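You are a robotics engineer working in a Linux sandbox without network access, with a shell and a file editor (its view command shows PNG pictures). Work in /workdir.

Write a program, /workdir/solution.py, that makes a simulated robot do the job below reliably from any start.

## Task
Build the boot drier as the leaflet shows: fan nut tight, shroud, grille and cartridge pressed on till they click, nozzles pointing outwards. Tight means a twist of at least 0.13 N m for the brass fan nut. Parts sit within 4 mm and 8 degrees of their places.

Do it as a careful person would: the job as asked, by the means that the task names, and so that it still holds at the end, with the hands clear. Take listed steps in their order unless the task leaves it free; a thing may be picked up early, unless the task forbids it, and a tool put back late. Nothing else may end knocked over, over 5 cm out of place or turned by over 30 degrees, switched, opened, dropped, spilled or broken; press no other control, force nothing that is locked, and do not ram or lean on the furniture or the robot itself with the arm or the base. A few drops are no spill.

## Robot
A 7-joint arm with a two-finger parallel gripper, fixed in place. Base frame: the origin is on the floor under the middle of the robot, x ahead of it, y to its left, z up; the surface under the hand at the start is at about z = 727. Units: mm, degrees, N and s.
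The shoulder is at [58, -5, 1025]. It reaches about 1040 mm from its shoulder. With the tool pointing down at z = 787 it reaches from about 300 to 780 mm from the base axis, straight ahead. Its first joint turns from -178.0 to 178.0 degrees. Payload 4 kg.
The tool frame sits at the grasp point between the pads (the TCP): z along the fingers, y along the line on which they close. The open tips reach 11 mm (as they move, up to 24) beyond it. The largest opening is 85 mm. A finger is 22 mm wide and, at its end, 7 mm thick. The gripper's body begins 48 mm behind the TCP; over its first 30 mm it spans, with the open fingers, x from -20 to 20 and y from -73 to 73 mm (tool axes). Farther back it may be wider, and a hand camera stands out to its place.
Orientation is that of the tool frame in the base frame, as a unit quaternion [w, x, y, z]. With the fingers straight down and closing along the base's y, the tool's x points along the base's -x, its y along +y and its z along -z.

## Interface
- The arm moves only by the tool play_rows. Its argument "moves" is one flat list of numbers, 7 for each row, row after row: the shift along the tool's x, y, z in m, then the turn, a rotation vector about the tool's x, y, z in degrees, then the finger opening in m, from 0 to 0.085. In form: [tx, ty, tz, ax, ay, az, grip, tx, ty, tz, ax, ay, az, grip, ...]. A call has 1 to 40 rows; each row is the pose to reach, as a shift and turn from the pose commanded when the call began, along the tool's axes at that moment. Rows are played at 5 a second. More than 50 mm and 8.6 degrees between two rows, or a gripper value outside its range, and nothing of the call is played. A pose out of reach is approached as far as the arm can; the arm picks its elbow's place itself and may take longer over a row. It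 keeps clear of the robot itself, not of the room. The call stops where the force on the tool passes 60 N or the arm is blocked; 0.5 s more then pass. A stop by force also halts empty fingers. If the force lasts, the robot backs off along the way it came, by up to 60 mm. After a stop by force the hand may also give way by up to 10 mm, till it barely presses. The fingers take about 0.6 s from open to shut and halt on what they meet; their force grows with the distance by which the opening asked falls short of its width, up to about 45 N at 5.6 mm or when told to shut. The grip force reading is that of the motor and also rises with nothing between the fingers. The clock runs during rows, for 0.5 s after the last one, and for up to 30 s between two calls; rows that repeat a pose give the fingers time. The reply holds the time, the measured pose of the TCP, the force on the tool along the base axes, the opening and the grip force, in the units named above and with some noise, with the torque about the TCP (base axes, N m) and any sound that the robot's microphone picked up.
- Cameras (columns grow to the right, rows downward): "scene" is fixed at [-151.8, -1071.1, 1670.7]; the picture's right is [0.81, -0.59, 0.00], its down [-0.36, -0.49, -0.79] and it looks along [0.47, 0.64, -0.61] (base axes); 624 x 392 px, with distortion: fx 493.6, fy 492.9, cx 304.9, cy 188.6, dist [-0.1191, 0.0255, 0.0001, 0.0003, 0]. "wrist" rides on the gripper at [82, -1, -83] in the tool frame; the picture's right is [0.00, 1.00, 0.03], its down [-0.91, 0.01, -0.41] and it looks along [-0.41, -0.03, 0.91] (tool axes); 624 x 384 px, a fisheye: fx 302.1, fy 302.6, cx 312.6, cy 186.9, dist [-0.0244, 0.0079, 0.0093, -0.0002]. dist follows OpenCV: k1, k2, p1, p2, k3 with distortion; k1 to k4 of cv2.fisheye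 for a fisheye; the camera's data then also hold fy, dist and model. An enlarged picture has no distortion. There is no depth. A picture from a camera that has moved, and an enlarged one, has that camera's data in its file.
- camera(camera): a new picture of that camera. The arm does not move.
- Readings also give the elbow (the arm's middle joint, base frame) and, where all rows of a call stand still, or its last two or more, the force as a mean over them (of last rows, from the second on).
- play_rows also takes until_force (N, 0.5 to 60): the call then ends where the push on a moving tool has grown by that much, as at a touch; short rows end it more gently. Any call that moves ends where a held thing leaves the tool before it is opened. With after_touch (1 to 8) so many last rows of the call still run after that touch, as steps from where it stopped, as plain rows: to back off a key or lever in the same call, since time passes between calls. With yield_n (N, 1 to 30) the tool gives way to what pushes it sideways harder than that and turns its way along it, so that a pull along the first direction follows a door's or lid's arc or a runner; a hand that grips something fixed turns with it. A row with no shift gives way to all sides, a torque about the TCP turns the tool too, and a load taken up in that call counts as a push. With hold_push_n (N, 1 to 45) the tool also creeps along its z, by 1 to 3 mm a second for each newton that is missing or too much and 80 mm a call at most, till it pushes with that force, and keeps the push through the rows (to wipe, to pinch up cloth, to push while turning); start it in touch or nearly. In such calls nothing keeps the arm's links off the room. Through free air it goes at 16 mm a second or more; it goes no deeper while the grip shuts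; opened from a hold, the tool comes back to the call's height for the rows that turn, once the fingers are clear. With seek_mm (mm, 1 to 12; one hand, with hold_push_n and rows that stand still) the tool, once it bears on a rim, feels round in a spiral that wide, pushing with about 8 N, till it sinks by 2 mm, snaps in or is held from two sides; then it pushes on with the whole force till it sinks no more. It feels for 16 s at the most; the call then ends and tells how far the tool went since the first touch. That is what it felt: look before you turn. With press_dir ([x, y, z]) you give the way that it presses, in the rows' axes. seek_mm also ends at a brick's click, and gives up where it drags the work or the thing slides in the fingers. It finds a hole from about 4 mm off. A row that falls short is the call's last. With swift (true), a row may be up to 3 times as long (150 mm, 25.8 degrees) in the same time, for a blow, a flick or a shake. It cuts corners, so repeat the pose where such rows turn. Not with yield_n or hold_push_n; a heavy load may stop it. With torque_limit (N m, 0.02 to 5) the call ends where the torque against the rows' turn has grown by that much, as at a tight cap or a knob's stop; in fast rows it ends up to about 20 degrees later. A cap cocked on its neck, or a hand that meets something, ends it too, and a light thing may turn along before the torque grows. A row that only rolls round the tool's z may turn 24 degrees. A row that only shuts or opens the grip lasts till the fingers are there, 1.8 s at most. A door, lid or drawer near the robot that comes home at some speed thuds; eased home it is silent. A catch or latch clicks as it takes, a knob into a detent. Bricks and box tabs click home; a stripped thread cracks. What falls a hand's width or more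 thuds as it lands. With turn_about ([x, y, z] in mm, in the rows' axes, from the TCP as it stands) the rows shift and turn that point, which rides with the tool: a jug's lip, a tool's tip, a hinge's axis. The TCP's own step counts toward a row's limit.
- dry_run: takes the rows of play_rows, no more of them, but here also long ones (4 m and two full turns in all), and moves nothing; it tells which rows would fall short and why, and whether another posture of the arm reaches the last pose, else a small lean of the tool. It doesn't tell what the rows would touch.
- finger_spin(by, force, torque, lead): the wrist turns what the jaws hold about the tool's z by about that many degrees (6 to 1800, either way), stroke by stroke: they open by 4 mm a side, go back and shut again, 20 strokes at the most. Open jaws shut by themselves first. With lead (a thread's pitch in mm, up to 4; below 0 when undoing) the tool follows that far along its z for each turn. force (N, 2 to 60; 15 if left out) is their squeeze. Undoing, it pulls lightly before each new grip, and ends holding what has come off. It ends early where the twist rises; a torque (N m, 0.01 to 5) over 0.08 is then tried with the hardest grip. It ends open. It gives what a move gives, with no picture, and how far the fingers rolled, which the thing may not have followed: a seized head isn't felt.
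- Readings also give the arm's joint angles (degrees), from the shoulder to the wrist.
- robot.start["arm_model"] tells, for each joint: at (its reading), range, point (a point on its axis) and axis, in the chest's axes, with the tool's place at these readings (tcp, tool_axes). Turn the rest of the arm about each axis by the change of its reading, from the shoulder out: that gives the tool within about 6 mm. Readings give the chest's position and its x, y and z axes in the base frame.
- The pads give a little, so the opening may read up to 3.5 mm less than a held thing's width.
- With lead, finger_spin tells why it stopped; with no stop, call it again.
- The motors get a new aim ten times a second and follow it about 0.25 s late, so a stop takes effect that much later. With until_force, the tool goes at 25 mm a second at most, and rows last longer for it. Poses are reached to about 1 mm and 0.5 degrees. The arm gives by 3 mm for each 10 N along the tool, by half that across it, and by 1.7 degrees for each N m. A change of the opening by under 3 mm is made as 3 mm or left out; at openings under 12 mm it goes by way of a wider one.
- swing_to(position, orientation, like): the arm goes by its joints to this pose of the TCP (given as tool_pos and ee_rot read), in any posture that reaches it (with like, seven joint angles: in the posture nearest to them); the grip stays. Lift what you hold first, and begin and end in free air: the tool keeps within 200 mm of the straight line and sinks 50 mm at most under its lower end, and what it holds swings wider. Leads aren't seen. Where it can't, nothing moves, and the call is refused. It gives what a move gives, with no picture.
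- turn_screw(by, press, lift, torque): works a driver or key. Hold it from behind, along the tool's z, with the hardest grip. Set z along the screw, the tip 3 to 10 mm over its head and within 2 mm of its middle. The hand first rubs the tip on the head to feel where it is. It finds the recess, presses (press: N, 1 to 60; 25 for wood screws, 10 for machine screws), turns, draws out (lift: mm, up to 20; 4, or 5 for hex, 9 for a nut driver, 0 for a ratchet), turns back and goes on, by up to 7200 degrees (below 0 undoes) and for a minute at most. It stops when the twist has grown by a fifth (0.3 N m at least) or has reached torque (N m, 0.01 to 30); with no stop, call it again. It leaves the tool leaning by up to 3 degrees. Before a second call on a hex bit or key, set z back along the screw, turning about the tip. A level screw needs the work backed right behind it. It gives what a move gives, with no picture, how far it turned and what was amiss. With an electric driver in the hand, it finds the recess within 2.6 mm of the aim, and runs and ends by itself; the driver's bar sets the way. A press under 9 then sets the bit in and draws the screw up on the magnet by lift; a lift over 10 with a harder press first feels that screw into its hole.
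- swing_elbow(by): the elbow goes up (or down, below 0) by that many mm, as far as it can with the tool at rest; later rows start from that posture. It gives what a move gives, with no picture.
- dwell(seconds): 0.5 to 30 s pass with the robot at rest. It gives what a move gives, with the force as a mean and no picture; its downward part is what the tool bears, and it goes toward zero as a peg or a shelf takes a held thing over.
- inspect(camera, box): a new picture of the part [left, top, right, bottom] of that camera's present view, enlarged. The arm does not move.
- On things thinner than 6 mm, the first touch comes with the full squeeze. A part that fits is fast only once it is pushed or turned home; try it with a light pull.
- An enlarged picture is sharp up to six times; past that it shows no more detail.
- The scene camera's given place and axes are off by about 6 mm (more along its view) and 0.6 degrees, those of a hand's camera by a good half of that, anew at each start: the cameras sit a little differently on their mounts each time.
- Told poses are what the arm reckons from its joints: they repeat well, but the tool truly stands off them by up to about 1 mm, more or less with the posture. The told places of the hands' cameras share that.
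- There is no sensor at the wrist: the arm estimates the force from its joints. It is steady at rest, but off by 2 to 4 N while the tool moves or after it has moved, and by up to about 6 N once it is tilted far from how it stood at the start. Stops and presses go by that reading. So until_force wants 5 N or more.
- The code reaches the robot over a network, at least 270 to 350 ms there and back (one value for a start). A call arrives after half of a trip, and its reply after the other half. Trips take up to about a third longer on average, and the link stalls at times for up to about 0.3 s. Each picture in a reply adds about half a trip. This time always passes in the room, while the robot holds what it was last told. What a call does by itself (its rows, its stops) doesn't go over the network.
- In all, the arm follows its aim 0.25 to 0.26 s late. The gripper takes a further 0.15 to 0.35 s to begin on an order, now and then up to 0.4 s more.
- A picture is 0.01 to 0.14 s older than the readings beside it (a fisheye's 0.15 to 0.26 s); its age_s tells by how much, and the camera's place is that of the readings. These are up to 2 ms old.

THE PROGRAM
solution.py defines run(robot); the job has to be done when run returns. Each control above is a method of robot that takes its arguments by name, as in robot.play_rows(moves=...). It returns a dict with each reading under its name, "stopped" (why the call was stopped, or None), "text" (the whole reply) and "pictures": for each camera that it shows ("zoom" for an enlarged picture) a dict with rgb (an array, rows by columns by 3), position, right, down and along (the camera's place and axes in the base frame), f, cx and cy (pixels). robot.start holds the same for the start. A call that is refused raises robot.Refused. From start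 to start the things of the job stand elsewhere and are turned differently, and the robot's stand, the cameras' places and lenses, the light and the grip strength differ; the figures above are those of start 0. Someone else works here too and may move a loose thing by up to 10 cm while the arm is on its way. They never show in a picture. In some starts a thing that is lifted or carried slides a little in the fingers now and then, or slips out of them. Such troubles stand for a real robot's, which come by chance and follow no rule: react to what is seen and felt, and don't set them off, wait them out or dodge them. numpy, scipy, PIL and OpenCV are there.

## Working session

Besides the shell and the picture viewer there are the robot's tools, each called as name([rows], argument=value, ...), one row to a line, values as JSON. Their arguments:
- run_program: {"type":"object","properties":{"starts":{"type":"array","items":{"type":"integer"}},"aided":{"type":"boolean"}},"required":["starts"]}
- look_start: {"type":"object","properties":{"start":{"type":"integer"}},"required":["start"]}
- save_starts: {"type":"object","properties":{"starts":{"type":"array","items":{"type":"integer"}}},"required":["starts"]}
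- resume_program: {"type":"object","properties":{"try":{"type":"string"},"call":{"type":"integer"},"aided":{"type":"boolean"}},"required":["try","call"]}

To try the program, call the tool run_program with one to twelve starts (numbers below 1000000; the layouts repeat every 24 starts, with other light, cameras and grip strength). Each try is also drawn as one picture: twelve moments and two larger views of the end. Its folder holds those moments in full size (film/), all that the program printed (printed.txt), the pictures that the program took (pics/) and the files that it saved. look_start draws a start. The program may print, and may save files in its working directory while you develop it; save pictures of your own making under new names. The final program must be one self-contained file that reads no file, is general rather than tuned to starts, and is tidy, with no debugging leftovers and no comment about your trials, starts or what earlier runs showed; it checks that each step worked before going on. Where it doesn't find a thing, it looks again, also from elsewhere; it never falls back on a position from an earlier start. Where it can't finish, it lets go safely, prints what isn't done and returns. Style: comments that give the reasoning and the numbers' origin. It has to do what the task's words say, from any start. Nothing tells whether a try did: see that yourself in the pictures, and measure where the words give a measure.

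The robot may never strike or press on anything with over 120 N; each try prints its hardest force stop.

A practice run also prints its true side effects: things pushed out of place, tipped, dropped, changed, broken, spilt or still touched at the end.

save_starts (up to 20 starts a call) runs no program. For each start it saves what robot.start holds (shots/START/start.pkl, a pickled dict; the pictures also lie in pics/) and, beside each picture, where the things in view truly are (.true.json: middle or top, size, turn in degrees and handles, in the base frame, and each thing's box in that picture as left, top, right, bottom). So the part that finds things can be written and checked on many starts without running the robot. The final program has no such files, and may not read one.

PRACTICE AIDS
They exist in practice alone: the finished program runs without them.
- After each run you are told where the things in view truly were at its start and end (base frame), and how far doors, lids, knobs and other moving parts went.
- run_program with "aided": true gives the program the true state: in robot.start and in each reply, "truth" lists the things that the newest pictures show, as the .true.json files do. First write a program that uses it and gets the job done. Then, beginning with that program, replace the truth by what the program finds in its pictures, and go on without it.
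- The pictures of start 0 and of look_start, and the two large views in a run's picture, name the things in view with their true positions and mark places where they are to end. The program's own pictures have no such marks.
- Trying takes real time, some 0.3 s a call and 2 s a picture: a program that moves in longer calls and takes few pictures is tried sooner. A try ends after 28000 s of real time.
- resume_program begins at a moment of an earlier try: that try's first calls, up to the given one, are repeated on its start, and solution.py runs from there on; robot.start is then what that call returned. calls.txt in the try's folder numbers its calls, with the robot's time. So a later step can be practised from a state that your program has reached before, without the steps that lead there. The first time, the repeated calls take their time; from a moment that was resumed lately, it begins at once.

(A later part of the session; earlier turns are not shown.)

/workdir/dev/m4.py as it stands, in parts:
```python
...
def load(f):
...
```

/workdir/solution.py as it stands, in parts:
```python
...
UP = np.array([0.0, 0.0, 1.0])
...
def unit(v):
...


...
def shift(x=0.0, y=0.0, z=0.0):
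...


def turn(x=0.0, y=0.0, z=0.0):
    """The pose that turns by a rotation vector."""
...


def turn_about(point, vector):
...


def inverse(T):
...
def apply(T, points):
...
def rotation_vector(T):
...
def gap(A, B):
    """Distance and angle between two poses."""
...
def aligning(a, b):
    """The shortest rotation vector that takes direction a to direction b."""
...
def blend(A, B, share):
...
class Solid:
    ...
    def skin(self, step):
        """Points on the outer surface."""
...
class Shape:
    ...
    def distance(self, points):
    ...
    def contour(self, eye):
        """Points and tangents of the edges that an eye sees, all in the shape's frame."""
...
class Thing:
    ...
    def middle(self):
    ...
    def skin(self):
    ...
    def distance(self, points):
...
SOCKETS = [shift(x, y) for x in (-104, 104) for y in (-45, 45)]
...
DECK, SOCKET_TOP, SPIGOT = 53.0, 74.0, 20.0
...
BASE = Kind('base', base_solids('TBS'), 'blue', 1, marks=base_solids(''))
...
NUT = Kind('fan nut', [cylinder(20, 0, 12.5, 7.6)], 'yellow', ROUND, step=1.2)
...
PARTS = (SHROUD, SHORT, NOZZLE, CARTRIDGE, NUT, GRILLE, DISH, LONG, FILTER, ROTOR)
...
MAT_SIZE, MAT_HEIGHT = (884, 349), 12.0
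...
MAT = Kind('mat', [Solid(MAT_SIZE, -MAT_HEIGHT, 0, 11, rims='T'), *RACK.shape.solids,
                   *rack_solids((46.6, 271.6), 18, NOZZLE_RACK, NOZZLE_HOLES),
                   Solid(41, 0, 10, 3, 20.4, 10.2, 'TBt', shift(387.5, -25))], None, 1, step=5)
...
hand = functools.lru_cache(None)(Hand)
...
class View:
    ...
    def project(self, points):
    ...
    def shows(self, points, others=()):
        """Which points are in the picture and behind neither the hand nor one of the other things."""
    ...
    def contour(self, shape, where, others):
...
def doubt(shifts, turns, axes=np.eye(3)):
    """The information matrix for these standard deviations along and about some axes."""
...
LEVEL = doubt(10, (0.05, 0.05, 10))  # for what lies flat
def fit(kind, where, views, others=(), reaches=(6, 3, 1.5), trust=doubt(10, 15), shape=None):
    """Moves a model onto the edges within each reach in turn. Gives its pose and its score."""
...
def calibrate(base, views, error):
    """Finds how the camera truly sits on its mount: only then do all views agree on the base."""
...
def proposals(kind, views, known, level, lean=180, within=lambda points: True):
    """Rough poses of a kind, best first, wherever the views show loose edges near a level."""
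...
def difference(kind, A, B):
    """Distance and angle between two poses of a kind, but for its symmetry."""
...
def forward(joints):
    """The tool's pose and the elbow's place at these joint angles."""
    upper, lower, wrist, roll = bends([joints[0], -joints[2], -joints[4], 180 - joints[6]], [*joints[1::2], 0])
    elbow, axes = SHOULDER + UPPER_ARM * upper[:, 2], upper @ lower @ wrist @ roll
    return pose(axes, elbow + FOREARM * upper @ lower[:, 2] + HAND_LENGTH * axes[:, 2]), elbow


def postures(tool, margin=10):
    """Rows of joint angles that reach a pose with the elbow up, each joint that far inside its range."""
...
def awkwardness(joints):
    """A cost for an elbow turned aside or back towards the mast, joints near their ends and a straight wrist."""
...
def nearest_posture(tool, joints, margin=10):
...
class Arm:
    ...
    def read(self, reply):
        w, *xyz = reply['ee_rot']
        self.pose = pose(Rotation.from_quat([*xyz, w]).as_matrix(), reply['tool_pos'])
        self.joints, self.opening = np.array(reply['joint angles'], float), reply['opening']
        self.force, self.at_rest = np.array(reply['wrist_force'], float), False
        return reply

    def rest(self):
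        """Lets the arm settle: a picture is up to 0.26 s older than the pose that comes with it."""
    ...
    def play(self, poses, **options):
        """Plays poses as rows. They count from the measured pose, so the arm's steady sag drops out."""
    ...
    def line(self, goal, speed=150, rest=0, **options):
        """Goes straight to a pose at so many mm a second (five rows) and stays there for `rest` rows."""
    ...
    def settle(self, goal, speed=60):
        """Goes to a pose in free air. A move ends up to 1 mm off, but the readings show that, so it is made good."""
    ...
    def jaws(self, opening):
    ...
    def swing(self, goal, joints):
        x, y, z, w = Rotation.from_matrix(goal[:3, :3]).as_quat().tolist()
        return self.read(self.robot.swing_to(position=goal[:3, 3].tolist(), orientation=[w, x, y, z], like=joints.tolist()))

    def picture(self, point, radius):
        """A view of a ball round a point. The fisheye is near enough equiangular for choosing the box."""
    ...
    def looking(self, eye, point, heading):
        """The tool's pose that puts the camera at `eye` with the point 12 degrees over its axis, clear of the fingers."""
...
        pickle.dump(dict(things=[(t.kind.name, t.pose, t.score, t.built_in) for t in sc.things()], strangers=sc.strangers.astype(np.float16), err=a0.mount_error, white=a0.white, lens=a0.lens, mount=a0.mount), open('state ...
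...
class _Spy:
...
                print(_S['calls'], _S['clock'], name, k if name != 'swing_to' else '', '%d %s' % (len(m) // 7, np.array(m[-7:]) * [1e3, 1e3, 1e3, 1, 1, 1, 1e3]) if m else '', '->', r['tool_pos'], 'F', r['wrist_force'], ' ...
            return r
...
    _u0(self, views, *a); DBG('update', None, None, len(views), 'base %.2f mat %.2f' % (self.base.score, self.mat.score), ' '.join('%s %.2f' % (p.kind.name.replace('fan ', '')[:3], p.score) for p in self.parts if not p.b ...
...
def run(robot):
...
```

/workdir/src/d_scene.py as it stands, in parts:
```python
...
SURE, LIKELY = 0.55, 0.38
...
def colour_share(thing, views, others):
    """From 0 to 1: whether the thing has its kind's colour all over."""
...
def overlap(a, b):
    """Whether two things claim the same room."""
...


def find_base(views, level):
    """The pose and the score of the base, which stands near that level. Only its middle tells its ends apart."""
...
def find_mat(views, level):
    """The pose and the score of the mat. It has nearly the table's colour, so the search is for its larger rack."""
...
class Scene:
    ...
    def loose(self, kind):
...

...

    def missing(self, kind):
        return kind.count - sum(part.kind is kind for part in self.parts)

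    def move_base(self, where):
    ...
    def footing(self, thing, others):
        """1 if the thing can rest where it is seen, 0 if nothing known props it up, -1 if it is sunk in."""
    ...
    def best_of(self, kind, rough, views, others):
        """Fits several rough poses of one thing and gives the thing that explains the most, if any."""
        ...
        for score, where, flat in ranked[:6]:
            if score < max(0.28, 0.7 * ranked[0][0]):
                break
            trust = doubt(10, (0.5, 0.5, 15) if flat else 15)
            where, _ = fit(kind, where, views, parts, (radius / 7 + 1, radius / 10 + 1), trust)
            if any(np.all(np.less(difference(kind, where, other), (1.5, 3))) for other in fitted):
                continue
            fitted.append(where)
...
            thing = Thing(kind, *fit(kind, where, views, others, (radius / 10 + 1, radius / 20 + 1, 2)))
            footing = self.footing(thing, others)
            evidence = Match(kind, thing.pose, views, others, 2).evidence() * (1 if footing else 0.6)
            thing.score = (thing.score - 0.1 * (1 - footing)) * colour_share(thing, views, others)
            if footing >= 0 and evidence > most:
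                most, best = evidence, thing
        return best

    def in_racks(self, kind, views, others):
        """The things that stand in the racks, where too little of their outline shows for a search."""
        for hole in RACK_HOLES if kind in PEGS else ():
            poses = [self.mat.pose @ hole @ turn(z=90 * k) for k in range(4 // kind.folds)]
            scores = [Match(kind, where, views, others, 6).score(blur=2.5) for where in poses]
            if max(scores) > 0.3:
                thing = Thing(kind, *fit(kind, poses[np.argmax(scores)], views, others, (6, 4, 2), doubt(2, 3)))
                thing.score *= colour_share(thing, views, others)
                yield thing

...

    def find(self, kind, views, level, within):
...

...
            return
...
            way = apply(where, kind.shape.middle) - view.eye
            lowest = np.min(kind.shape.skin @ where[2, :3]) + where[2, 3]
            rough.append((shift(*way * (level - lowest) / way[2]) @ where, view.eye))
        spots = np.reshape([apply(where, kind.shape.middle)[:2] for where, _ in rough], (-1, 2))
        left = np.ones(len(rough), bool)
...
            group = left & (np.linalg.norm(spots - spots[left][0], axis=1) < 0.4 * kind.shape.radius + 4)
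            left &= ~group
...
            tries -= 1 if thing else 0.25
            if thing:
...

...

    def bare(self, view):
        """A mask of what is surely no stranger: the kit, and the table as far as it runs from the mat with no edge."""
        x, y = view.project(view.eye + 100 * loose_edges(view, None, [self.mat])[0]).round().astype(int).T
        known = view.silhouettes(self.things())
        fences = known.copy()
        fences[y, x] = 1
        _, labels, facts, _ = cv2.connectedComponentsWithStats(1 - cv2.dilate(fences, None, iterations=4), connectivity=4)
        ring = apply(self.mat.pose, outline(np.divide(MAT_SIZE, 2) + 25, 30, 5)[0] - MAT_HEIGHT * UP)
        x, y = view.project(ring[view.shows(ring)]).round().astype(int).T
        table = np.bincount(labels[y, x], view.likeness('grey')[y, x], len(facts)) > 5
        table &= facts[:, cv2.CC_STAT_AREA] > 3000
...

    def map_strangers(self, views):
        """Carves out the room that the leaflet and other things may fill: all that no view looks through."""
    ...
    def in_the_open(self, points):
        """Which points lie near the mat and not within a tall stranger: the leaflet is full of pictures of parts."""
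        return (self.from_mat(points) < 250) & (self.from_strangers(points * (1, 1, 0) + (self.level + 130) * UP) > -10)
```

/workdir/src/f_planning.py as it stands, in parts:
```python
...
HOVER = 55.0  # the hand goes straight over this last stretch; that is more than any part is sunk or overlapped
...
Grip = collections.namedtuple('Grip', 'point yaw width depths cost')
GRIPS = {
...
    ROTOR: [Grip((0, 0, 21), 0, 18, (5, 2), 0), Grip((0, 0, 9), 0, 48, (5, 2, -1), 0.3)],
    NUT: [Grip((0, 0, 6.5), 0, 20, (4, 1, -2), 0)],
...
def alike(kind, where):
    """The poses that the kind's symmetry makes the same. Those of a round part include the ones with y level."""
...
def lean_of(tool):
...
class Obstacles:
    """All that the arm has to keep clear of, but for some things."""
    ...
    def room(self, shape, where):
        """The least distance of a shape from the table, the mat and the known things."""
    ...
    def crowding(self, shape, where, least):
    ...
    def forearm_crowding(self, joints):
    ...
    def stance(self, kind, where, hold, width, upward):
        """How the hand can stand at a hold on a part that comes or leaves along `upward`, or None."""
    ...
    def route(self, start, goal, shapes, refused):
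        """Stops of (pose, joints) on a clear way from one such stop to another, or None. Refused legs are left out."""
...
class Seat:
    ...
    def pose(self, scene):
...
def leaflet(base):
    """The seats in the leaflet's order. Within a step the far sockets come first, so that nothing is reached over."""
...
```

```bash
cd /workdir && export OMP_NUM_THREADS=1 && python - <<'E'
p='src/d_scene.py'; s=open(p).read()
a=s.index("    def find(self"); b=s.index("    def bare(")
s=s[:a]+'''    def admit(self, thing):
        """Takes in a new find unless a better one claims its room, or its kind has enough better ones."""
        rivals = [part for part in self.parts if overlap(thing, part)]
        if thing.score > LIKELY and all(thing.score > rival.score and not rival.built_in for rival in rivals):
            self.parts = [part for part in self.parts if part not in rivals] + [thing]
            if self.missing(thing.kind) < 0:
                self.parts.remove(min(self.loose(thing.kind), key=lambda part: part.score))

    def find(self, kind, views, level, within):
        """Searches the views for things of a kind that lie about at a level, while any is missing or doubtful."""
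        def wanted():
            return self.missing(kind) + sum(part.kind is kind for part in self.doubtful())

        for thing in self.in_racks(kind, views, self.things(*self.doubtful())) if wanted() else ():
            self.admit(thing)
        if not wanted():
            return
        rough, tries, known = [], 8 + 4 * wanted(), self.things(*self.doubtful())
        for _, where, view in proposals(kind, views, known, level + 0.7 * kind.shape.middle[2], within=within):
            way = apply(where, kind.shape.middle) - view.eye
            lowest = np.min(kind.shape.skin @ where[2, :3]) + where[2, 3]
            rough.append((shift(*way * (level - lowest) / way[2]) @ where, view.eye))
        spots = np.reshape([apply(where, kind.shape.middle)[:2] for where, _ in rough], (-1, 2))
        left = np.ones(len(rough), bool)
        while left.any() and tries > 0 and wanted():
            group = left & (np.linalg.norm(spots - spots[left][0], axis=1) < 0.4 * kind.shape.radius + 4)
            left &= ~group
            thing = self.best_of(kind, itertools.compress(rough, group), views, self.things(*self.doubtful()))
            tries -= 1 if thing else 0.25
            if thing:
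                self.admit(thing)

    def update(self, views, within):
        """Measures anew the loose parts that two of the views show, forgets those that are gone and seeks the rest."""
        for part in [part for part in self.parts if not part.built_in]:
            others = self.things(part)
            if sum(view.shows(part.skin[::5], others).mean() > 0.7 for view in views) >= 2:
                part.pose, score = fit(part.kind, part.pose, views, others, (5, 3, 2), doubt(3, 4))
                part.score = (score - 0.1 * (1 - self.footing(part, others))) * colour_share(part, views, others)
                if part.score < LIKELY:
                    self.parts.remove(part)
        for height, kind in itertools.product((0, DECK), PARTS):
            self.find(kind, views, self.level + height, self.over_base if height else within)

    def over_base(self, points):
        return np.all(np.abs(apply(inverse(self.base.pose), points)[:, :2]) < BASE.shape.bounds[1][:2] + 20, 1)

'''+s[b:]
s=s.replace('''                if thing.score > LIKELY and not any(overlap(thing, part) for part in self.parts):
                    yield thing
''','''                yield thing
''')
s=s.replace('''    def missing(self, kind):''','''    def doubtful(self):
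        return [part for part in self.parts if part.score < SURE and not part.built_in]

    def missing(self, kind):''')
s=s.replace('''    """Whether two things claim the same room."""
    return np.linalg.norm(a.middle - b.middle) < 15 or np.mean(a.distance(b.skin) < -1) > 0.04
''','''    """Whether two things claim the same room."""
    apart = np.linalg.norm(a.middle - b.middle)
    return apart < 15 or apart < a.kind.shape.radius + b.kind.shape.radius and np.mean(a.distance(b.skin) < -1) > 0.04
''')
s=s.replace('''            thing = Thing(kind, *fit(kind, where, views, others, (radius / 10 + 1, radius / 20 + 1, 2)))
''','''            if kind is NUT and where[2, 2] < 0:  # its two ends are alike
                where = where @ turn_about(kind.shape.middle, (180, 0, 0))
            thing = Thing(kind, *fit(kind, where, views, others, (radius / 10 + 1, radius / 20 + 1, 2)))
''')
open(p,'w').write(s)
p='src/f_planning.py'; s=open(p).read()
s=s.replace("""GRIPS = {
""","""GRIPS = {
    BASE: [Grip(apply(socket, 66 * UP), yaw, 38, (8, 4), 0) for socket in SOCKETS for yaw in (0, 90, 180, 270)],
""")
open(p,'w').write(s)
E
cat > src/g_worker.py <<'E'


# ---------------------------------------------------------------------------
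# Getting about and looking.
# ---------------------------------------------------------------------------

TABLE = 727.0  # about the table's height, as the robot's description gives it; the cameras find the true one


class Trouble(Exception):
    """A step did not go as planned."""


def bearing(point):
    return np.degrees(np.arctan2(point[1], point[0]))


def table_colour(views):
    """The table is grey and fills most of each picture, so the middle colour is the camera's cast."""
    pixels = np.vstack([view.image[::8, ::8].reshape(-1, 3) for view in views])
    pixels = pixels[(pixels.max(1) < 240) & (pixels.min(1) > 25)]
    return np.median(pixels / pixels.mean(1, keepdims=True), 0)


class Scout:
    """Moves the arm clear of what is known, and keeps that knowledge up to date."""

    def __init__(self, robot):
        self.arm, self.scene = Arm(robot), None
        self.load, self.in_hand = None, np.eye(4)  # the part that is held, and its pose in the tool frame

    def check(self, reply):
        if self.load:
            self.load.pose = self.arm.pose @ self.in_hand
            if self.arm.opening < 5:
                raise Trouble(f'the {self.load.kind.name} has slipped out of the fingers')
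        if reply['stopped']:
            raise Trouble(reply['stopped'])

    def travel(self, goal, joints):
        """Swings to a pose by a clear way. Tells whether there was one."""
        arm, refused = self.arm, []
        shapes = [(hand(round(arm.opening)).shape, np.eye(4))] + ([(self.load.kind.shape, self.in_hand)] if self.load else [])
        while len(refused) < (4 if self.scene else 1):
            stops = [(goal, joints)]
            if self.scene:
                stops = Obstacles(self.scene, self.load).route((arm.pose, arm.joints), stops[0], shapes, refused)
            try:
                for stop in stops or ():
                    refused.append(stop[1])
                    self.check(arm.swing(*stop))
                    refused.pop()
                return bool(stops)
            except arm.robot.Refused:
                pass
        return False

    def look(self, point, radius, eyes):
        """A list with one view of a ball, from the best of these (cost, eye, heading) that can be reached, or with none."""
        arm, choices = self.arm, []
        for cost, eye, heading in eyes:
            tool = arm.looking(eye, point, bearing(point) + heading)
            choices += [(cost + awkwardness(q) + np.abs(q - arm.joints).max() / 200, tool, q) for q in postures(tool)]
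        obstacles, tries = self.scene and Obstacles(self.scene), 4
        for _, tool, joints in sorted(choices, key=lambda c: c[0]):
            if tries and (not obstacles or obstacles.crowding(hand(85).shape, tool, 15) + obstacles.forearm_crowding(joints) < 1):
                if self.travel(tool, joints):
                    return [arm.picture(point, radius)]
                tries -= 1
        return []

    def look_down(self, point, height, radius):
        """A view from overhead, or from as near to that as the arm reaches."""
        return self.look(point, radius, [(abs(back) / 100, point + height * UP - back * unit(point * (1, 1, 0)), 0)
                                         for back in range(-40, 400, 40)])

    def look_around(self, point, radius, sides=((180, 10, 0), (110, 35, 0), (-110, 35, 0))):
        """Views from several sides. Each is a bearing (180 is the robot's side), a lean and the camera's heading."""
        views, near = [], (-40, -20, 0, 20, 40)
        for side, lean, heading in sides:
            views += self.look(point, radius, [
                ((abs(aside) + abs(roll)) / 30 + abs(steeper) / 10 + farther / 60,
                 apply(shift(*point) @ turn(z=bearing(point) + side + aside) @ turn(y=lean - steeper), (200 + radius + farther) * UP),
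                 heading + roll)
                for aside, roll, steeper, farther in itertools.product(near, near, (10, 0, -10, -20), (0, 100))])
        return views

    def scan(self, height):
        """Views from a grid over the mat and a hand's width round it; each place is in two to four of them."""
        return [view for i, x in enumerate((-480, -255, -30, 195, 420)) for y in (-150, 50, 250)[::(-1) ** i]
                for view in self.look_down(apply(self.scene.mat.pose, (x, y, 0)), height, 235)]

    def find_workplace(self):
        """Finds the base and the mat from high up: first straight ahead, then more to the sides, then nearer."""
        views = []
        for places in ([(630, -200), (630, 20), (630, 240)], [(500, 450), (760, 0), (500, -450)], [(450, -150), (450, 150)]):
            views += [view for x, y in places for view in self.look_down(np.array([x, y, TABLE]), 550, 330)]
            self.arm.white = table_colour(views)
            for view in views:
                view.white, view.colours = self.arm.white, {}
            base = Thing(BASE, *find_base(views, TABLE + MAT_HEIGHT))
            if base.score > LIKELY:
                mat = Thing(MAT, *find_mat(views, base.pose[2, 3]))
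                if mat.score > LIKELY:
                    return mat, base
        raise Trouble('the base and its mat were not found')

    def survey(self):
        arm = self.arm
        scene = self.scene = Scene(*self.find_workplace())
        views = self.scan(480)
        scene.map_strangers(views)
        sides = (100, 35, 0), (180, 15, 120), (180, 40, 0), (180, 15, -120), (-100, 35, 0)
        close = self.look_around(apply(scene.base.pose, 65 * UP), 140, sides)
        arm.mount_error, scene.base.score = calibrate(scene.base, close, arm.mount_error)
        for view in views:
            view.frame = view.told @ arm.mount_error
        scene.mat.pose, scene.mat.score = fit(MAT, scene.mat.pose, views, [scene.base], (15, 10, 6, 3, 2), LEVEL)
        if scene.base.score < SURE or scene.mat.score < LIKELY:
            arm.mount_error = np.eye(4)
            raise Trouble('the views of the base and its mat do not agree')
        scene.update(views, scene.in_the_open)
        scene.map_strangers(views)
        for part in scene.doubtful():
            if part in scene.doubtful():
                self.study(part.middle)

    def study(self, point, radius=110):
        self.scene.update(self.look_around(point, radius), self.scene.in_the_open)

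    def measure_base(self):
        """Measures the base from three sides. If it is not where it was, finds it from high up first."""
        scene = self.scene
        for _ in range(3):
            views = self.look_around(apply(scene.base.pose, 65 * UP), 160)
            where, _ = fit(BASE, scene.base.pose, views, scene.parts, (12, 8, 4), doubt(10, 4))
            where, score = fit(BASE, where, views, scene.parts, (3, 2, 1.5), doubt(3, 2), BASE.marks)
            if score > SURE:
                return scene.move_base(where)
            scene.move_base(self.find_workplace()[1].pose)
        raise Trouble('the base could not be measured')
E
cat > src/h_job.py <<'E'


# ---------------------------------------------------------------------------
# The job.
# ---------------------------------------------------------------------------

class Fitter(Scout):
    def reach(self, goal, stance):
        joints = nearest_posture(goal, stance.joints)
        if joints is None or not self.travel(goal, joints):
            raise Trouble('there is no clear way for the arm')

    def grasp(self, plan):
        arm, scene, part, pick = self.arm, self.scene, plan.part, plan.pick
        arm.jaws(pick.opening)
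        self.reach(pick.aside, pick)
        view = arm.picture(apply(pick.part, plan.grip.point), min(part.kind.shape.radius, 50) + 30)
        where, score = fit(part.kind, pick.part, [view], scene.things(part), (6, 3, 2), doubt((4, 4, 0.2), (0.5, 0.5, 5)))
        DBG('pick', view, [Thing(part.kind, where)], score, (inverse(pick.part) @ where)[:3, 3], gap(pick.part, where)[1])
        if score < 0.3 or difference(part.kind, where, pick.part)[0] > 5:
            raise Trouble(f'the {part.kind.name} is not where it was seen')
        change = where @ inverse(pick.part)
        tool = change @ pick.tool
        self.check(arm.line(blend(tool, change @ pick.aside, 0.7)))
        self.check(arm.line(tool, 25, until_force=10))
        arm.settle(tool)
        arm.jaws(0)
        # The pads give, so the opening reads up to 3.5 mm short.
        if not -4.5 < arm.opening - plan.grip.width < 2:
            raise Trouble(f'the fingers did not get the {part.kind.name}')
        # Closing, the pads centre the part and square it to themselves.
        in_hand = inverse(arm.pose) @ where
        point, across = apply(in_hand, plan.grip.point), (in_hand @ turn(z=plan.grip.yaw))[:3, 1]
        self.load, self.in_hand = part, shift(y=-point[1]) @ turn_about(point, aligning(across, (0, 1, 0))) @ in_hand

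    def take(self, plan):
        self.grasp(plan)
        self.check(self.arm.line(shift(z=HOVER) @ self.arm.pose, 60))

    def let_go(self, stance):
        arm = self.arm
        self.load.pose, self.load = arm.pose @ self.in_hand, None
        arm.jaws(stance.opening)
        self.check(arm.line(arm.pose @ inverse(stance.tool) @ stance.aside, 80))

    def aim(self, seat, spin):
        arm, scene, part, support = self.arm, self.scene, self.load, seat.support(self.scene)
        mouth = apply(seat.pose(scene), seat.depth * UP)
        view = arm.picture((mouth + apply(arm.pose @ self.in_hand, part.kind.shape.middle)) / 2, 85)
        part.pose = arm.pose @ self.in_hand
        where, score = fit(part.kind, part.pose, [view], (), (5, 3, 1.5, 1), doubt(1.5, (0.7, 2, 0.7), arm.pose[:3, :3]))
        DBG('held', None, None, score, (inverse(arm.pose) @ where)[:3, 3] - self.in_hand[:3, 3], rotation_vector(inverse(arm.pose) @ where @ inverse(self.in_hand)))
        part.pose, self.in_hand = where, inverse(arm.pose) @ where
        trust = doubt((3, 3, 0.05), (1.5, 1.5, 2) if seat.under else (0.02, 0.02, 0.5))
        where, score = fit(support.kind, support.pose, [view], scene.things(support), (5, 3, 1.5, 1), trust, support.kind.marks)
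        DBG('seat', view, [part, Thing(support.kind, where)], score, apply(where @ seat.offset, seat.depth * UP) - mouth, rotation_vector(where @ inverse(support.pose)))
        if seat.under:
            support.pose = where
        else:
            scene.move_base(where)
        return seat.pose(scene) @ spin

    def insert(self, seat, stance):
        arm, scene, part = self.arm, self.scene, self.load
        spin = inverse(seat.pose(scene)) @ stance.part

        def tool_at(height):
            return goal @ shift(z=height) @ inverse(self.in_hand)

        def short():
            DBG('off', None, None, (inverse(goal) @ arm.pose @ self.in_hand)[:3, 3])
            return (inverse(goal) @ arm.pose @ self.in_hand)[2, 3]

        self.reach(stance.above, stance)
        goal = self.aim(seat, spin)
        self.check(arm.line(tool_at(HOVER - 3)))
        self.check(arm.line(tool_at(seat.depth + 4), 25, until_force=10))
        goal = self.aim(seat, spin)
        arm.settle(tool_at(seat.depth + 3))
        down = (-goal[:3, 2] @ arm.pose[:3, :3]).round(4).tolist()
        arm.line(tool_at(-5), 12, until_force=8)
        if short() > max(seat.depth - 2.5, 2):
            arm.play([arm.pose] * 5, hold_push_n=10, seek_mm=3, press_dir=down)
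            short()
        if seat.clicks:
            arm.line(arm.pose @ shift(*np.multiply(down, 22)), 8, until_force=48)
            short()
        if seat.kind is NUT and not SKIP_NUT:
            for _ in range(8):
                if arm.read(arm.robot.finger_spin(by=1800, force=15, torque=0.2, lead=1))['stopped']:
                    break
            short()
        self.let_go(stance)
        view = arm.picture(apply(goal, part.kind.shape.middle), 85)
        where, score = fit(part.kind, goal, [view], scene.things(part), (5, 3, 1.5), doubt(3, 3))
        DBG('done', view, [Thing(part.kind, where)], score, (inverse(goal) @ where)[:3, 3], rotation_vector(inverse(goal) @ where))
        part.pose, part.built_in, seat.part = seat.pose(scene), True, part

    def best_plan(self, kind, goals, upward, bound, straight=False):
        best = None
        for part in self.scene.loose(kind):
            best = Obstacles(self.scene, part).plan(part, goals, upward, best.cost if best else bound, straight) or best
        return best

    def fill(self, seat):
        where = seat.pose(self.scene)
        plan = self.best_plan(seat.kind, alike(seat.kind, where), where[:3, 2], 10, seat.kind is NUT)
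        if not plan:
            raise Trouble('no plan')
        DBG('plan', None, None, seat.kind.name, plan.cost, lean_of(plan.pick.tool), lean_of(plan.place.tool), plan.pick.opening, plan.place.opening)
        self.take(plan)
        self.insert(seat, plan.place)


def run(robot):
    fitter = Fitter(robot)
    fitter.survey()
    for seat in leaflet(fitter.scene.base):
        if not seat.under or seat.under.part:
            try:
                fitter.fill(seat)
            except Trouble as trouble:
                print('TROUBLE', seat.kind.name, trouble)
                if fitter.load:
                    return
E
cat > dev/tail.py <<'E'


# ======== development hooks (not in the final program) ========
import sys, pickle, time, contextlib, traceback
np.set_printoptions(precision=2, suppress=True, linewidth=200)
_S = dict(n=0, calls=0, t0=time.time(), clock=0, views=[], fitter=None)
def _draw(v, things):
    im = v.rgb.copy()
    for t in things:
        p, _ = v.contour(t.kind.shape, t.pose, [o for o in things if o is not t])
        for u in v.project(p): cv2.circle(im, tuple(np.round(u * 8).astype(int).tolist()), 7, (255, 0, 0) if t.kind.colour != 'orange' else (0, 0, 255), -1, cv2.LINE_AA, 3)
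    return im
def DBG(tag, view, things, *a):
    if view is not None:
        _S['n'] += 1; tag = '%03d_%s' % (_S['n'], tag); cv2.imwrite('d%s.jpg' % tag, _draw(view, things)[..., ::-1]); tag += ' v%d' % (len(_S['views']) - 1)
    if tag == 'plan':
        sc = _S['fitter'].scene; a0 = _S['fitter'].arm
        pickle.dump(dict(things=[(t.kind.name, t.pose, t.score, t.built_in) for t in sc.things()], strangers=sc.strangers.astype(np.float16), err=a0.mount_error, white=a0.white, lens=a0.lens, mount=a0.mount), open('state%d.pkl' % _S['calls'], 'wb'))
    print('#%d %.0fs/%.0f' % (_S['calls'], _S['clock'], time.time() - _S['t0']), tag, *[round(float(x), 2) if isinstance(x, (float, np.floating)) else x for x in a], flush=True)
class _Spy:
    def __init__(s, r): s.r = r; s.start = r.start; s.Refused = r.Refused; s.f = open('moves.txt', 'w')
    def __getattr__(s, name):
        def call(**k):
            try: r = getattr(s.r, name)(**k)
            except s.Refused as e: print('REFUSED', name, e, flush=True); raise
            _S['calls'] += 1; _S['clock'] = r.get('clock', _S['clock']); m = k.pop('moves', None)
            if name != 'inspect':
                std = ('clock', 'tool_pos', 'ee_rot', 'wrist_force', 'ft_torque', 'opening', 'finger_force', 'joint angles', 'elbow', 'chest position', 'chest axes', 'text', 'pictures', 'truth', 'mean force')
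                print(_S['calls'], _S['clock'], name, k if name != 'swing_to' else '', '%d %s' % (len(m) // 7, np.array(m[-7:]) * [1e3, 1e3, 1e3, 1, 1, 1, 1e3]) if m else '', '->', r['tool_pos'], 'F', r['wrist_force'], 'T', r['ft_torque'], r['opening'], 'q', np.round(r['joint angles']), {a: b for a, b in r.items() if a not in std and b}, file=s.f, flush=True)
            return r
        return call
_p0 = Arm.picture
def _p1(self, *a):
    v = _p0(self, *a); f = _S['fitter']
    _S['views'].append(dict(jpg=cv2.imencode('.png', v.rgb)[1], told=v.told, frame=v.frame, f=v.f, centre=v.centre, white=v.white, tool=self.pose, opening=self.opening, call=_S['calls'],
                            things=[(t.kind.name, t.pose, t.score, t.built_in) for t in f.scene.things()] if f.scene else [], load=f.load and (f.scene.things().index(f.load), f.in_hand)))
    return v
Arm.picture = _p1
_i0 = Scout.__init__
def _i1(self, robot): _i0(self, robot); _S['fitter'] = self
Scout.__init__ = _i1
_u0 = Scene.update
def _u1(self, views, *a):
    _u0(self, views, *a); DBG('update', None, None, len(views), 'base %.2f mat %.2f' % (self.base.score, self.mat.score), ' '.join('%s %.2f' % (p.kind.name.replace('fan ', '')[:3], p.score) for p in self.parts if not p.built_in and p.score < .65), 'MISSING', [k.name for k in PARTS if self.missing(k)])
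Scene.update = _u1
_run = run
def run(robot):
    with contextlib.redirect_stdout(open('out.txt', 'w')):
        try: _run(_Spy(robot))
        except Exception: print('CRASH', traceback.format_exc())
        finally: DBG('end', None, None); pickle.dump(_S['views'], open('views.pkl', 'wb'))
E
cat > mk.sh <<'E'
#!/bin/sh
# dev build: src + hooks + optional extra line(s)
cd /workdir; cat src/*.py dev/tail.py > solution.py; for x in "$@"; do echo "$x" >> solution.py; done; python -c "
import runpy; runpy.run_path('solution.py')" && wc -l solution.py
E
chmod +x mk.sh; ./mk.sh "SKIP_NUT=True"; grep -c "^1" dev/t3_old.txt; grep -v "^1" dev/t3_old.txt | cut -c1-24 | sort | uniq -c | sort -rn | head -12; df -h /workdir | tail -1
```

```text
1641 solution.py
24
     11    MISSING cartridge
      6    MISSING nozzle
      3    MISSING filter
      2    WRONG short duct 0.44
      1    odd grille 0.79 [ 782
      1    odd grille 0.79 [ 776
      1    odd grille 0.74 [ 789
      1    odd grille 0.72 [ 789
      1    odd grille 0.68 [ 748
      1    odd filter 0.77 [416.
      1    odd filter 0.77 [ 421
      1    odd fan nut 0.69 [449
/dev/vda        252G  2.5G   79G   4% /
```

run_program(starts=[48,51,70])

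```text
start 48: the program ran to its end; ended at 45 s after 24 calls; force stops 0; side effects: none; picture: runs/012_start48/film.png
truly, at the start (base frame, mm): boot drier base middle [602.0, -201.0, 787.0], turned -95.0 degrees; grey drip dish middle [500.0, 166.0, 747.0], turned -141.0 degrees; long white duct middle [759.0, 21.0, 785.0], turned 178.0 degrees; short yellow duct middle [539.0, 346.0, 743.0], turned 97.0 degrees; orange nozzle middle [649.0, -565.0, 756.0], turned -159.0 degrees; grey drip dish middle [516.0, 15.0, 747.0], turned -136.0 degrees; long white duct middle [671.0, 111.0, 797.0], turned 87.0 degrees; short yellow duct middle [609.0, 236.0, 775.0], turned -38.0 degrees; orange nozzle middle [519.0, -508.0, 756.0], turned -138.0 degrees; grey drip dish middle [373.0, 225.0, 746.0], turned -131.0 degrees; long white duct middle [598.0, 45.0, 797.0], turned 87.0 degrees; orange nozzle middle [491.0, -465.0, 789.0], turned -93.0 degrees; grey drip dish middle [378.0, 80.0, 747.0], turned 64.0 degrees; long white duct middle [601.0, 115.0, 797.0], turned 87.0 degrees; orange nozzle middle [343.0, -449.0, 756.0], turned 125.0 degrees; black fan rotor middle [409.0, -133.0, 752.0], turned -113.0 degrees
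truly, at the end (base frame, mm): boot drier base middle [602.0, -201.0, 787.0], turned -95.0 degrees; grey drip dish middle [500.0, 166.0, 747.0], turned -141.0 degrees; long white duct middle [759.0, 21.0, 785.0], turned 178.0 degrees; short yellow duct middle [539.0, 346.0, 743.0], turned 97.0 degrees; orange nozzle middle [649.0, -565.0, 756.0], turned -159.0 degrees; grey drip dish middle [516.0, 15.0, 747.0], turned -136.0 degrees; long white duct middle [671.0, 111.0, 797.0], turned 87.0 degrees; short yellow duct middle [609.0, 236.0, 775.0], turned -38.0 degrees; orange nozzle middle [519.0, -508.0, 756.0], turned -138.0 degrees; grey drip dish middle [373.0, 225.0, 746.0], turned -131.0 degrees; long white duct middle [598.0, 45.0, 797.0], turned 87.0 degrees; orange nozzle middle [491.0, -465.0, 789.0], turned -93.0 degrees; grey drip dish middle [378.0, 80.0, 747.0], turned 64.0 degrees; long white duct middle [601.0, 115.0, 797.0], turned 87.0 degrees; orange nozzle middle [343.0, -449.0, 756.0], turned 125.0 degrees; black fan rotor middle [409.0, -133.0, 752.0], turned -113.0 degrees

start 51: the program ran to its end; ended at 126 s after 67 calls; force stops 0; side effects: none; picture: runs/012_start51/film.png
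truly, at the start (base frame, mm): boot drier base middle [715.0, 0.0, 780.0], turned -73.0 degrees; grey drip dish middle [586.0, 325.0, 740.0], turned 129.0 degrees; long white duct middle [682.0, 191.0, 790.0], turned -109.0 degrees; short yellow duct middle [706.0, 457.0, 756.0], turned 156.0 degrees; orange nozzle middle [886.0, -313.0, 746.0], turned 104.0 degrees; grey drip dish middle [465.0, 78.0, 737.0], turned 56.0 degrees; long white duct middle [622.0, 447.0, 778.0], turned -178.0 degrees; short yellow duct middle [693.0, 243.0, 768.0], turned 96.0 degrees; orange nozzle middle [740.0, -270.0, 783.0], turned -84.0 degrees; grey drip dish middle [450.0, 368.0, 740.0], turned 130.0 degrees; long white duct middle [679.0, 382.0, 790.0], turned 96.0 degrees; orange nozzle middle [652.0, -364.0, 749.0], turned -68.0 degrees; grey drip dish middle [430.0, 199.0, 728.0], turned -80.0 degrees; long white duct middle [686.0, 312.0, 790.0], turned 96.0 degrees; orange nozzle middle [608.0, -277.0, 783.0], turned 116.0 degrees; black fan rotor middle [571.0, 150.0, 745.0], turned 161.0 degrees
truly, at the end (base frame, mm): boot drier base middle [715.0, 0.0, 780.0], turned -73.0 degrees; grey drip dish middle [586.0, 325.0, 740.0], turned 129.0 degrees; long white duct middle [682.0, 191.0, 790.0], turned -109.0 degrees; short yellow duct middle [706.0, 457.0, 756.0], turned 156.0 degrees; orange nozzle middle [886.0, -313.0, 746.0], turned 104.0 degrees; grey drip dish middle [465.0, 78.0, 737.0], turned 56.0 degrees; long white duct middle [622.0, 447.0, 778.0], turned -178.0 degrees; short yellow duct middle [693.0, 243.0, 768.0], turned 96.0 degrees; orange nozzle middle [740.0, -270.0, 783.0], turned -84.0 degrees; grey drip dish middle [450.0, 368.0, 740.0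], turned 130.0 degrees; long white duct middle [679.0, 382.0, 790.0], turned 96.0 degrees; orange nozzle middle [652.0, -364.0, 749.0], turned -68.0 degrees; grey drip dish middle [430.0, 199.0, 728.0], turned -80.0 degrees; long white duct middle [686.0, 312.0, 790.0], turned 96.0 degrees; orange nozzle middle [608.0, -277.0, 783.0], turned 116.0 degrees; black fan rotor middle [571.0, 150.0, 745.0], turned 161.0 degrees

start 70: the program ran to its end; ended at 446 s after 201 calls; force stops 0; side effects: bd cartridge is still touched; picture: runs/012_start70/film.png
truly, at the start (base frame, mm): boot drier base middle [667.0, 42.0, 790.0], turned -94.0 degrees; grey drip dish middle [501.0, 456.0, 750.0], turned -150.0 degrees; long white duct middle [676.0, 256.0, 800.0], turned -149.0 degrees; short yellow duct middle [570.0, 382.0, 778.0], turned 151.0 degrees; orange nozzle middle [810.0, -232.0, 755.0], turned 78.0 degrees; grey drip dish middle [551.0, 266.0, 750.0], turned -92.0 degrees; long white duct middle [693.0, 371.0, 800.0], turned 94.0 degrees; short yellow duct middle [618.0, 435.0, 778.0], turned 94.0 degrees; orange nozzle middle [663.0, -217.0, 792.0], turned -86.0 degrees; grey drip dish middle [405.0, 376.0, 750.0], turned -64.0 degrees; long white duct middle [629.0, 296.0, 800.0], turned 94.0 degrees; orange nozzle middle [610.0, -312.0, 759.0], turned -171.0 degrees; grey drip dish middle [445.0, 281.0, 750.0], turned 105.0 degrees; long white duct middle [644.0, 490.0, 800.0], turned -164.0 degrees; orange nozzle middle [458.0, -329.0, 759.0], turned 44.0 degrees; black fan rotor middle [464.0, 185.0, 755.0], turned -136.0 degrees
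truly, at the end (base frame, mm): boot drier base middle [667.0, 42.0, 790.0], turned -94.0 degrees; long white duct middle [676.0, 256.0, 800.0], turned -149.0 degrees; orange nozzle middle [810.0, -232.0, 755.0], turned 78.0 degrees; orange nozzle middle [663.0, -218.0, 792.0], turned -86.0 degrees; long white duct middle [629.0, 296.0, 800.0], turned 94.0 degrees; orange nozzle middle [610.0, -312.0, 759.0], turned -171.0 degrees; long white duct middle [644.0, 490.0, 800.0], turned -164.0 degrees; orange nozzle middle [458.0, -329.0, 759.0], turned 44.0 degrees; brass fan nut middle [517.0, 124.0, 748.0], turned -69.0 degrees; green fan shroud middle [695.0, 40.0, 829.0], turned -50.0 degrees; black grille middle [722.0, -305.0, 753.0], turned 135.0 degrees; purple scent cartridge middle [490.0, -308.0, 930.0], turned 98.0 degrees; boot drier work board middle [593.0, 47.0, 745.0], turned -86.0 degrees
```

```bash
cd /workdir/runs
tail -5 012_start48/out.txt; tail -7 012_start51/out.txt; cut -c1-200 012_start70/out.txt
```

```text
  File "solution.py", line 1429, in find_workplace
    raise Trouble('the base and its mat were not found')
<run_path>.Trouble: the base and its mat were not found

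#24 45s/38 end
    fitter.survey()
    ~~~~~~~~~~~~~^^
  File "solution.py", line 1444, in survey
    raise Trouble('the views of the base and its mat do not agree')
<run_path>.Trouble: the views of the base and its mat do not agree

#67 126s/81 end
#69 137s/114 update 15 base 0.82 mat 0.66 sho 0.63 car 0.51 MISSING []
#79 194s/138 update 3 base 0.82 mat 0.66 sho 0.63 car 0.62 MISSING []
#79 194s/139 plan fan rotor 0.55 0.93 0.11 40 40
#84 207s/148 001_pick v26 0.6 [1.02 0.41 0.1 ] 0.47
#96 231s/169 held 0.71 [ 1.08  0.24 -1.44] [-0.23  1.12  0.  ]
#96 231s/169 002_seat v27 0.82 [ 0.19 -0.03  0.06] [-0.01 -0.    0.  ]
#100 235s/173 held 0.73 [0.19 0.25 0.06] [-0.09  0.29  0.01]
#100 235s/173 003_seat v28 0.83 [0.18 0.29 0.03] [-0. -0.  0.]
#105 246s/185 off [ 0.7  -0.39 -0.71]
#109 251s/192 004_done v29 0.64 [ 0.36 -0.65 -1.79] [-0.25  1.76 -0.01]
#109 251s/193 plan fan nut 0.92 3.54 0.11 42 42
#114 264s/201 005_pick v30 0.49 [0.11 0.31 0.06] 0.31
TROUBLE fan nut the fingers did not get the fan nut
#121 275s/209 plan shroud 0.55 0.04 0.11 80 80
#126 287s/218 006_pick v31 0.73 [-0.4  -0.02 -0.23] 0.22
#138 308s/237 held 0.56 [-0.7   0.69  0.67] [-0.39 -0.61  0.  ]
#138 308s/237 007_seat v32 0.71 [-0.57 -0.34  0.02] [-0.    0.    0.01]
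#142 314s/243 held 0.54 [ 0.21 -0.04 -0.13] [-0.01  0.03  0.  ]
#142 314s/243 008_seat v33 0.74 [ 0.09 -0.1   0.02] [-0.    0.   -0.02]
#147 322s/252 off [ 0.03  0.12 -0.44]
#148 326s/261 off [ 0.05 -0.19 -0.44]
#152 331s/267 009_done v34 0.58 [ 0.9  -0.09 -0.34] [ 0.03 -0.33 -0.01]
#152 331s/272 plan filter 1.27 0.88 0.1 36 20
#158 356s/287 010_pick v35 0.84 [-0.16  0.42 -0.13] 0.62
#170 383s/308 held 0.81 [0.09 0.49 0.53] [ 0.07  0.67 -0.01]
#170 383s/308 011_seat v36 0.7 [-0.12  0.01  0.  ] [-0.   -0.   -0.04]
#174 388s/312 held 0.8 [-0.38  0.11  0.03] [ 0.09 -0.14 -0.01]
#174 388s/312 012_seat v37 0.74 [ 0.11  0.2  -0.  ] [-0.   -0.    0.02]
#179 397s/323 off [ 0.17 -0.14  3.5 ]
#183 401s/328 013_done v38 0.72 [ 0.37 -0.55  2.55] [ 0.18 -1.31  0.02]
#183 401s/329 plan cartridge 2.77 14.28 74.9 48 48
#188 418s/338 014_pick v39 0.83 [ 0.21  0.21 -0.47] 0.5
REFUSED swing_to it found no way there; nothing moved
REFUSED swing_to it found no way there; nothing moved
REFUSED swing_to it found no way there; nothing moved
REFUSED swing_to it found no way there; nothing moved
TROUBLE cartridge there is no clear way for the arm
#197 439s/369 end
```

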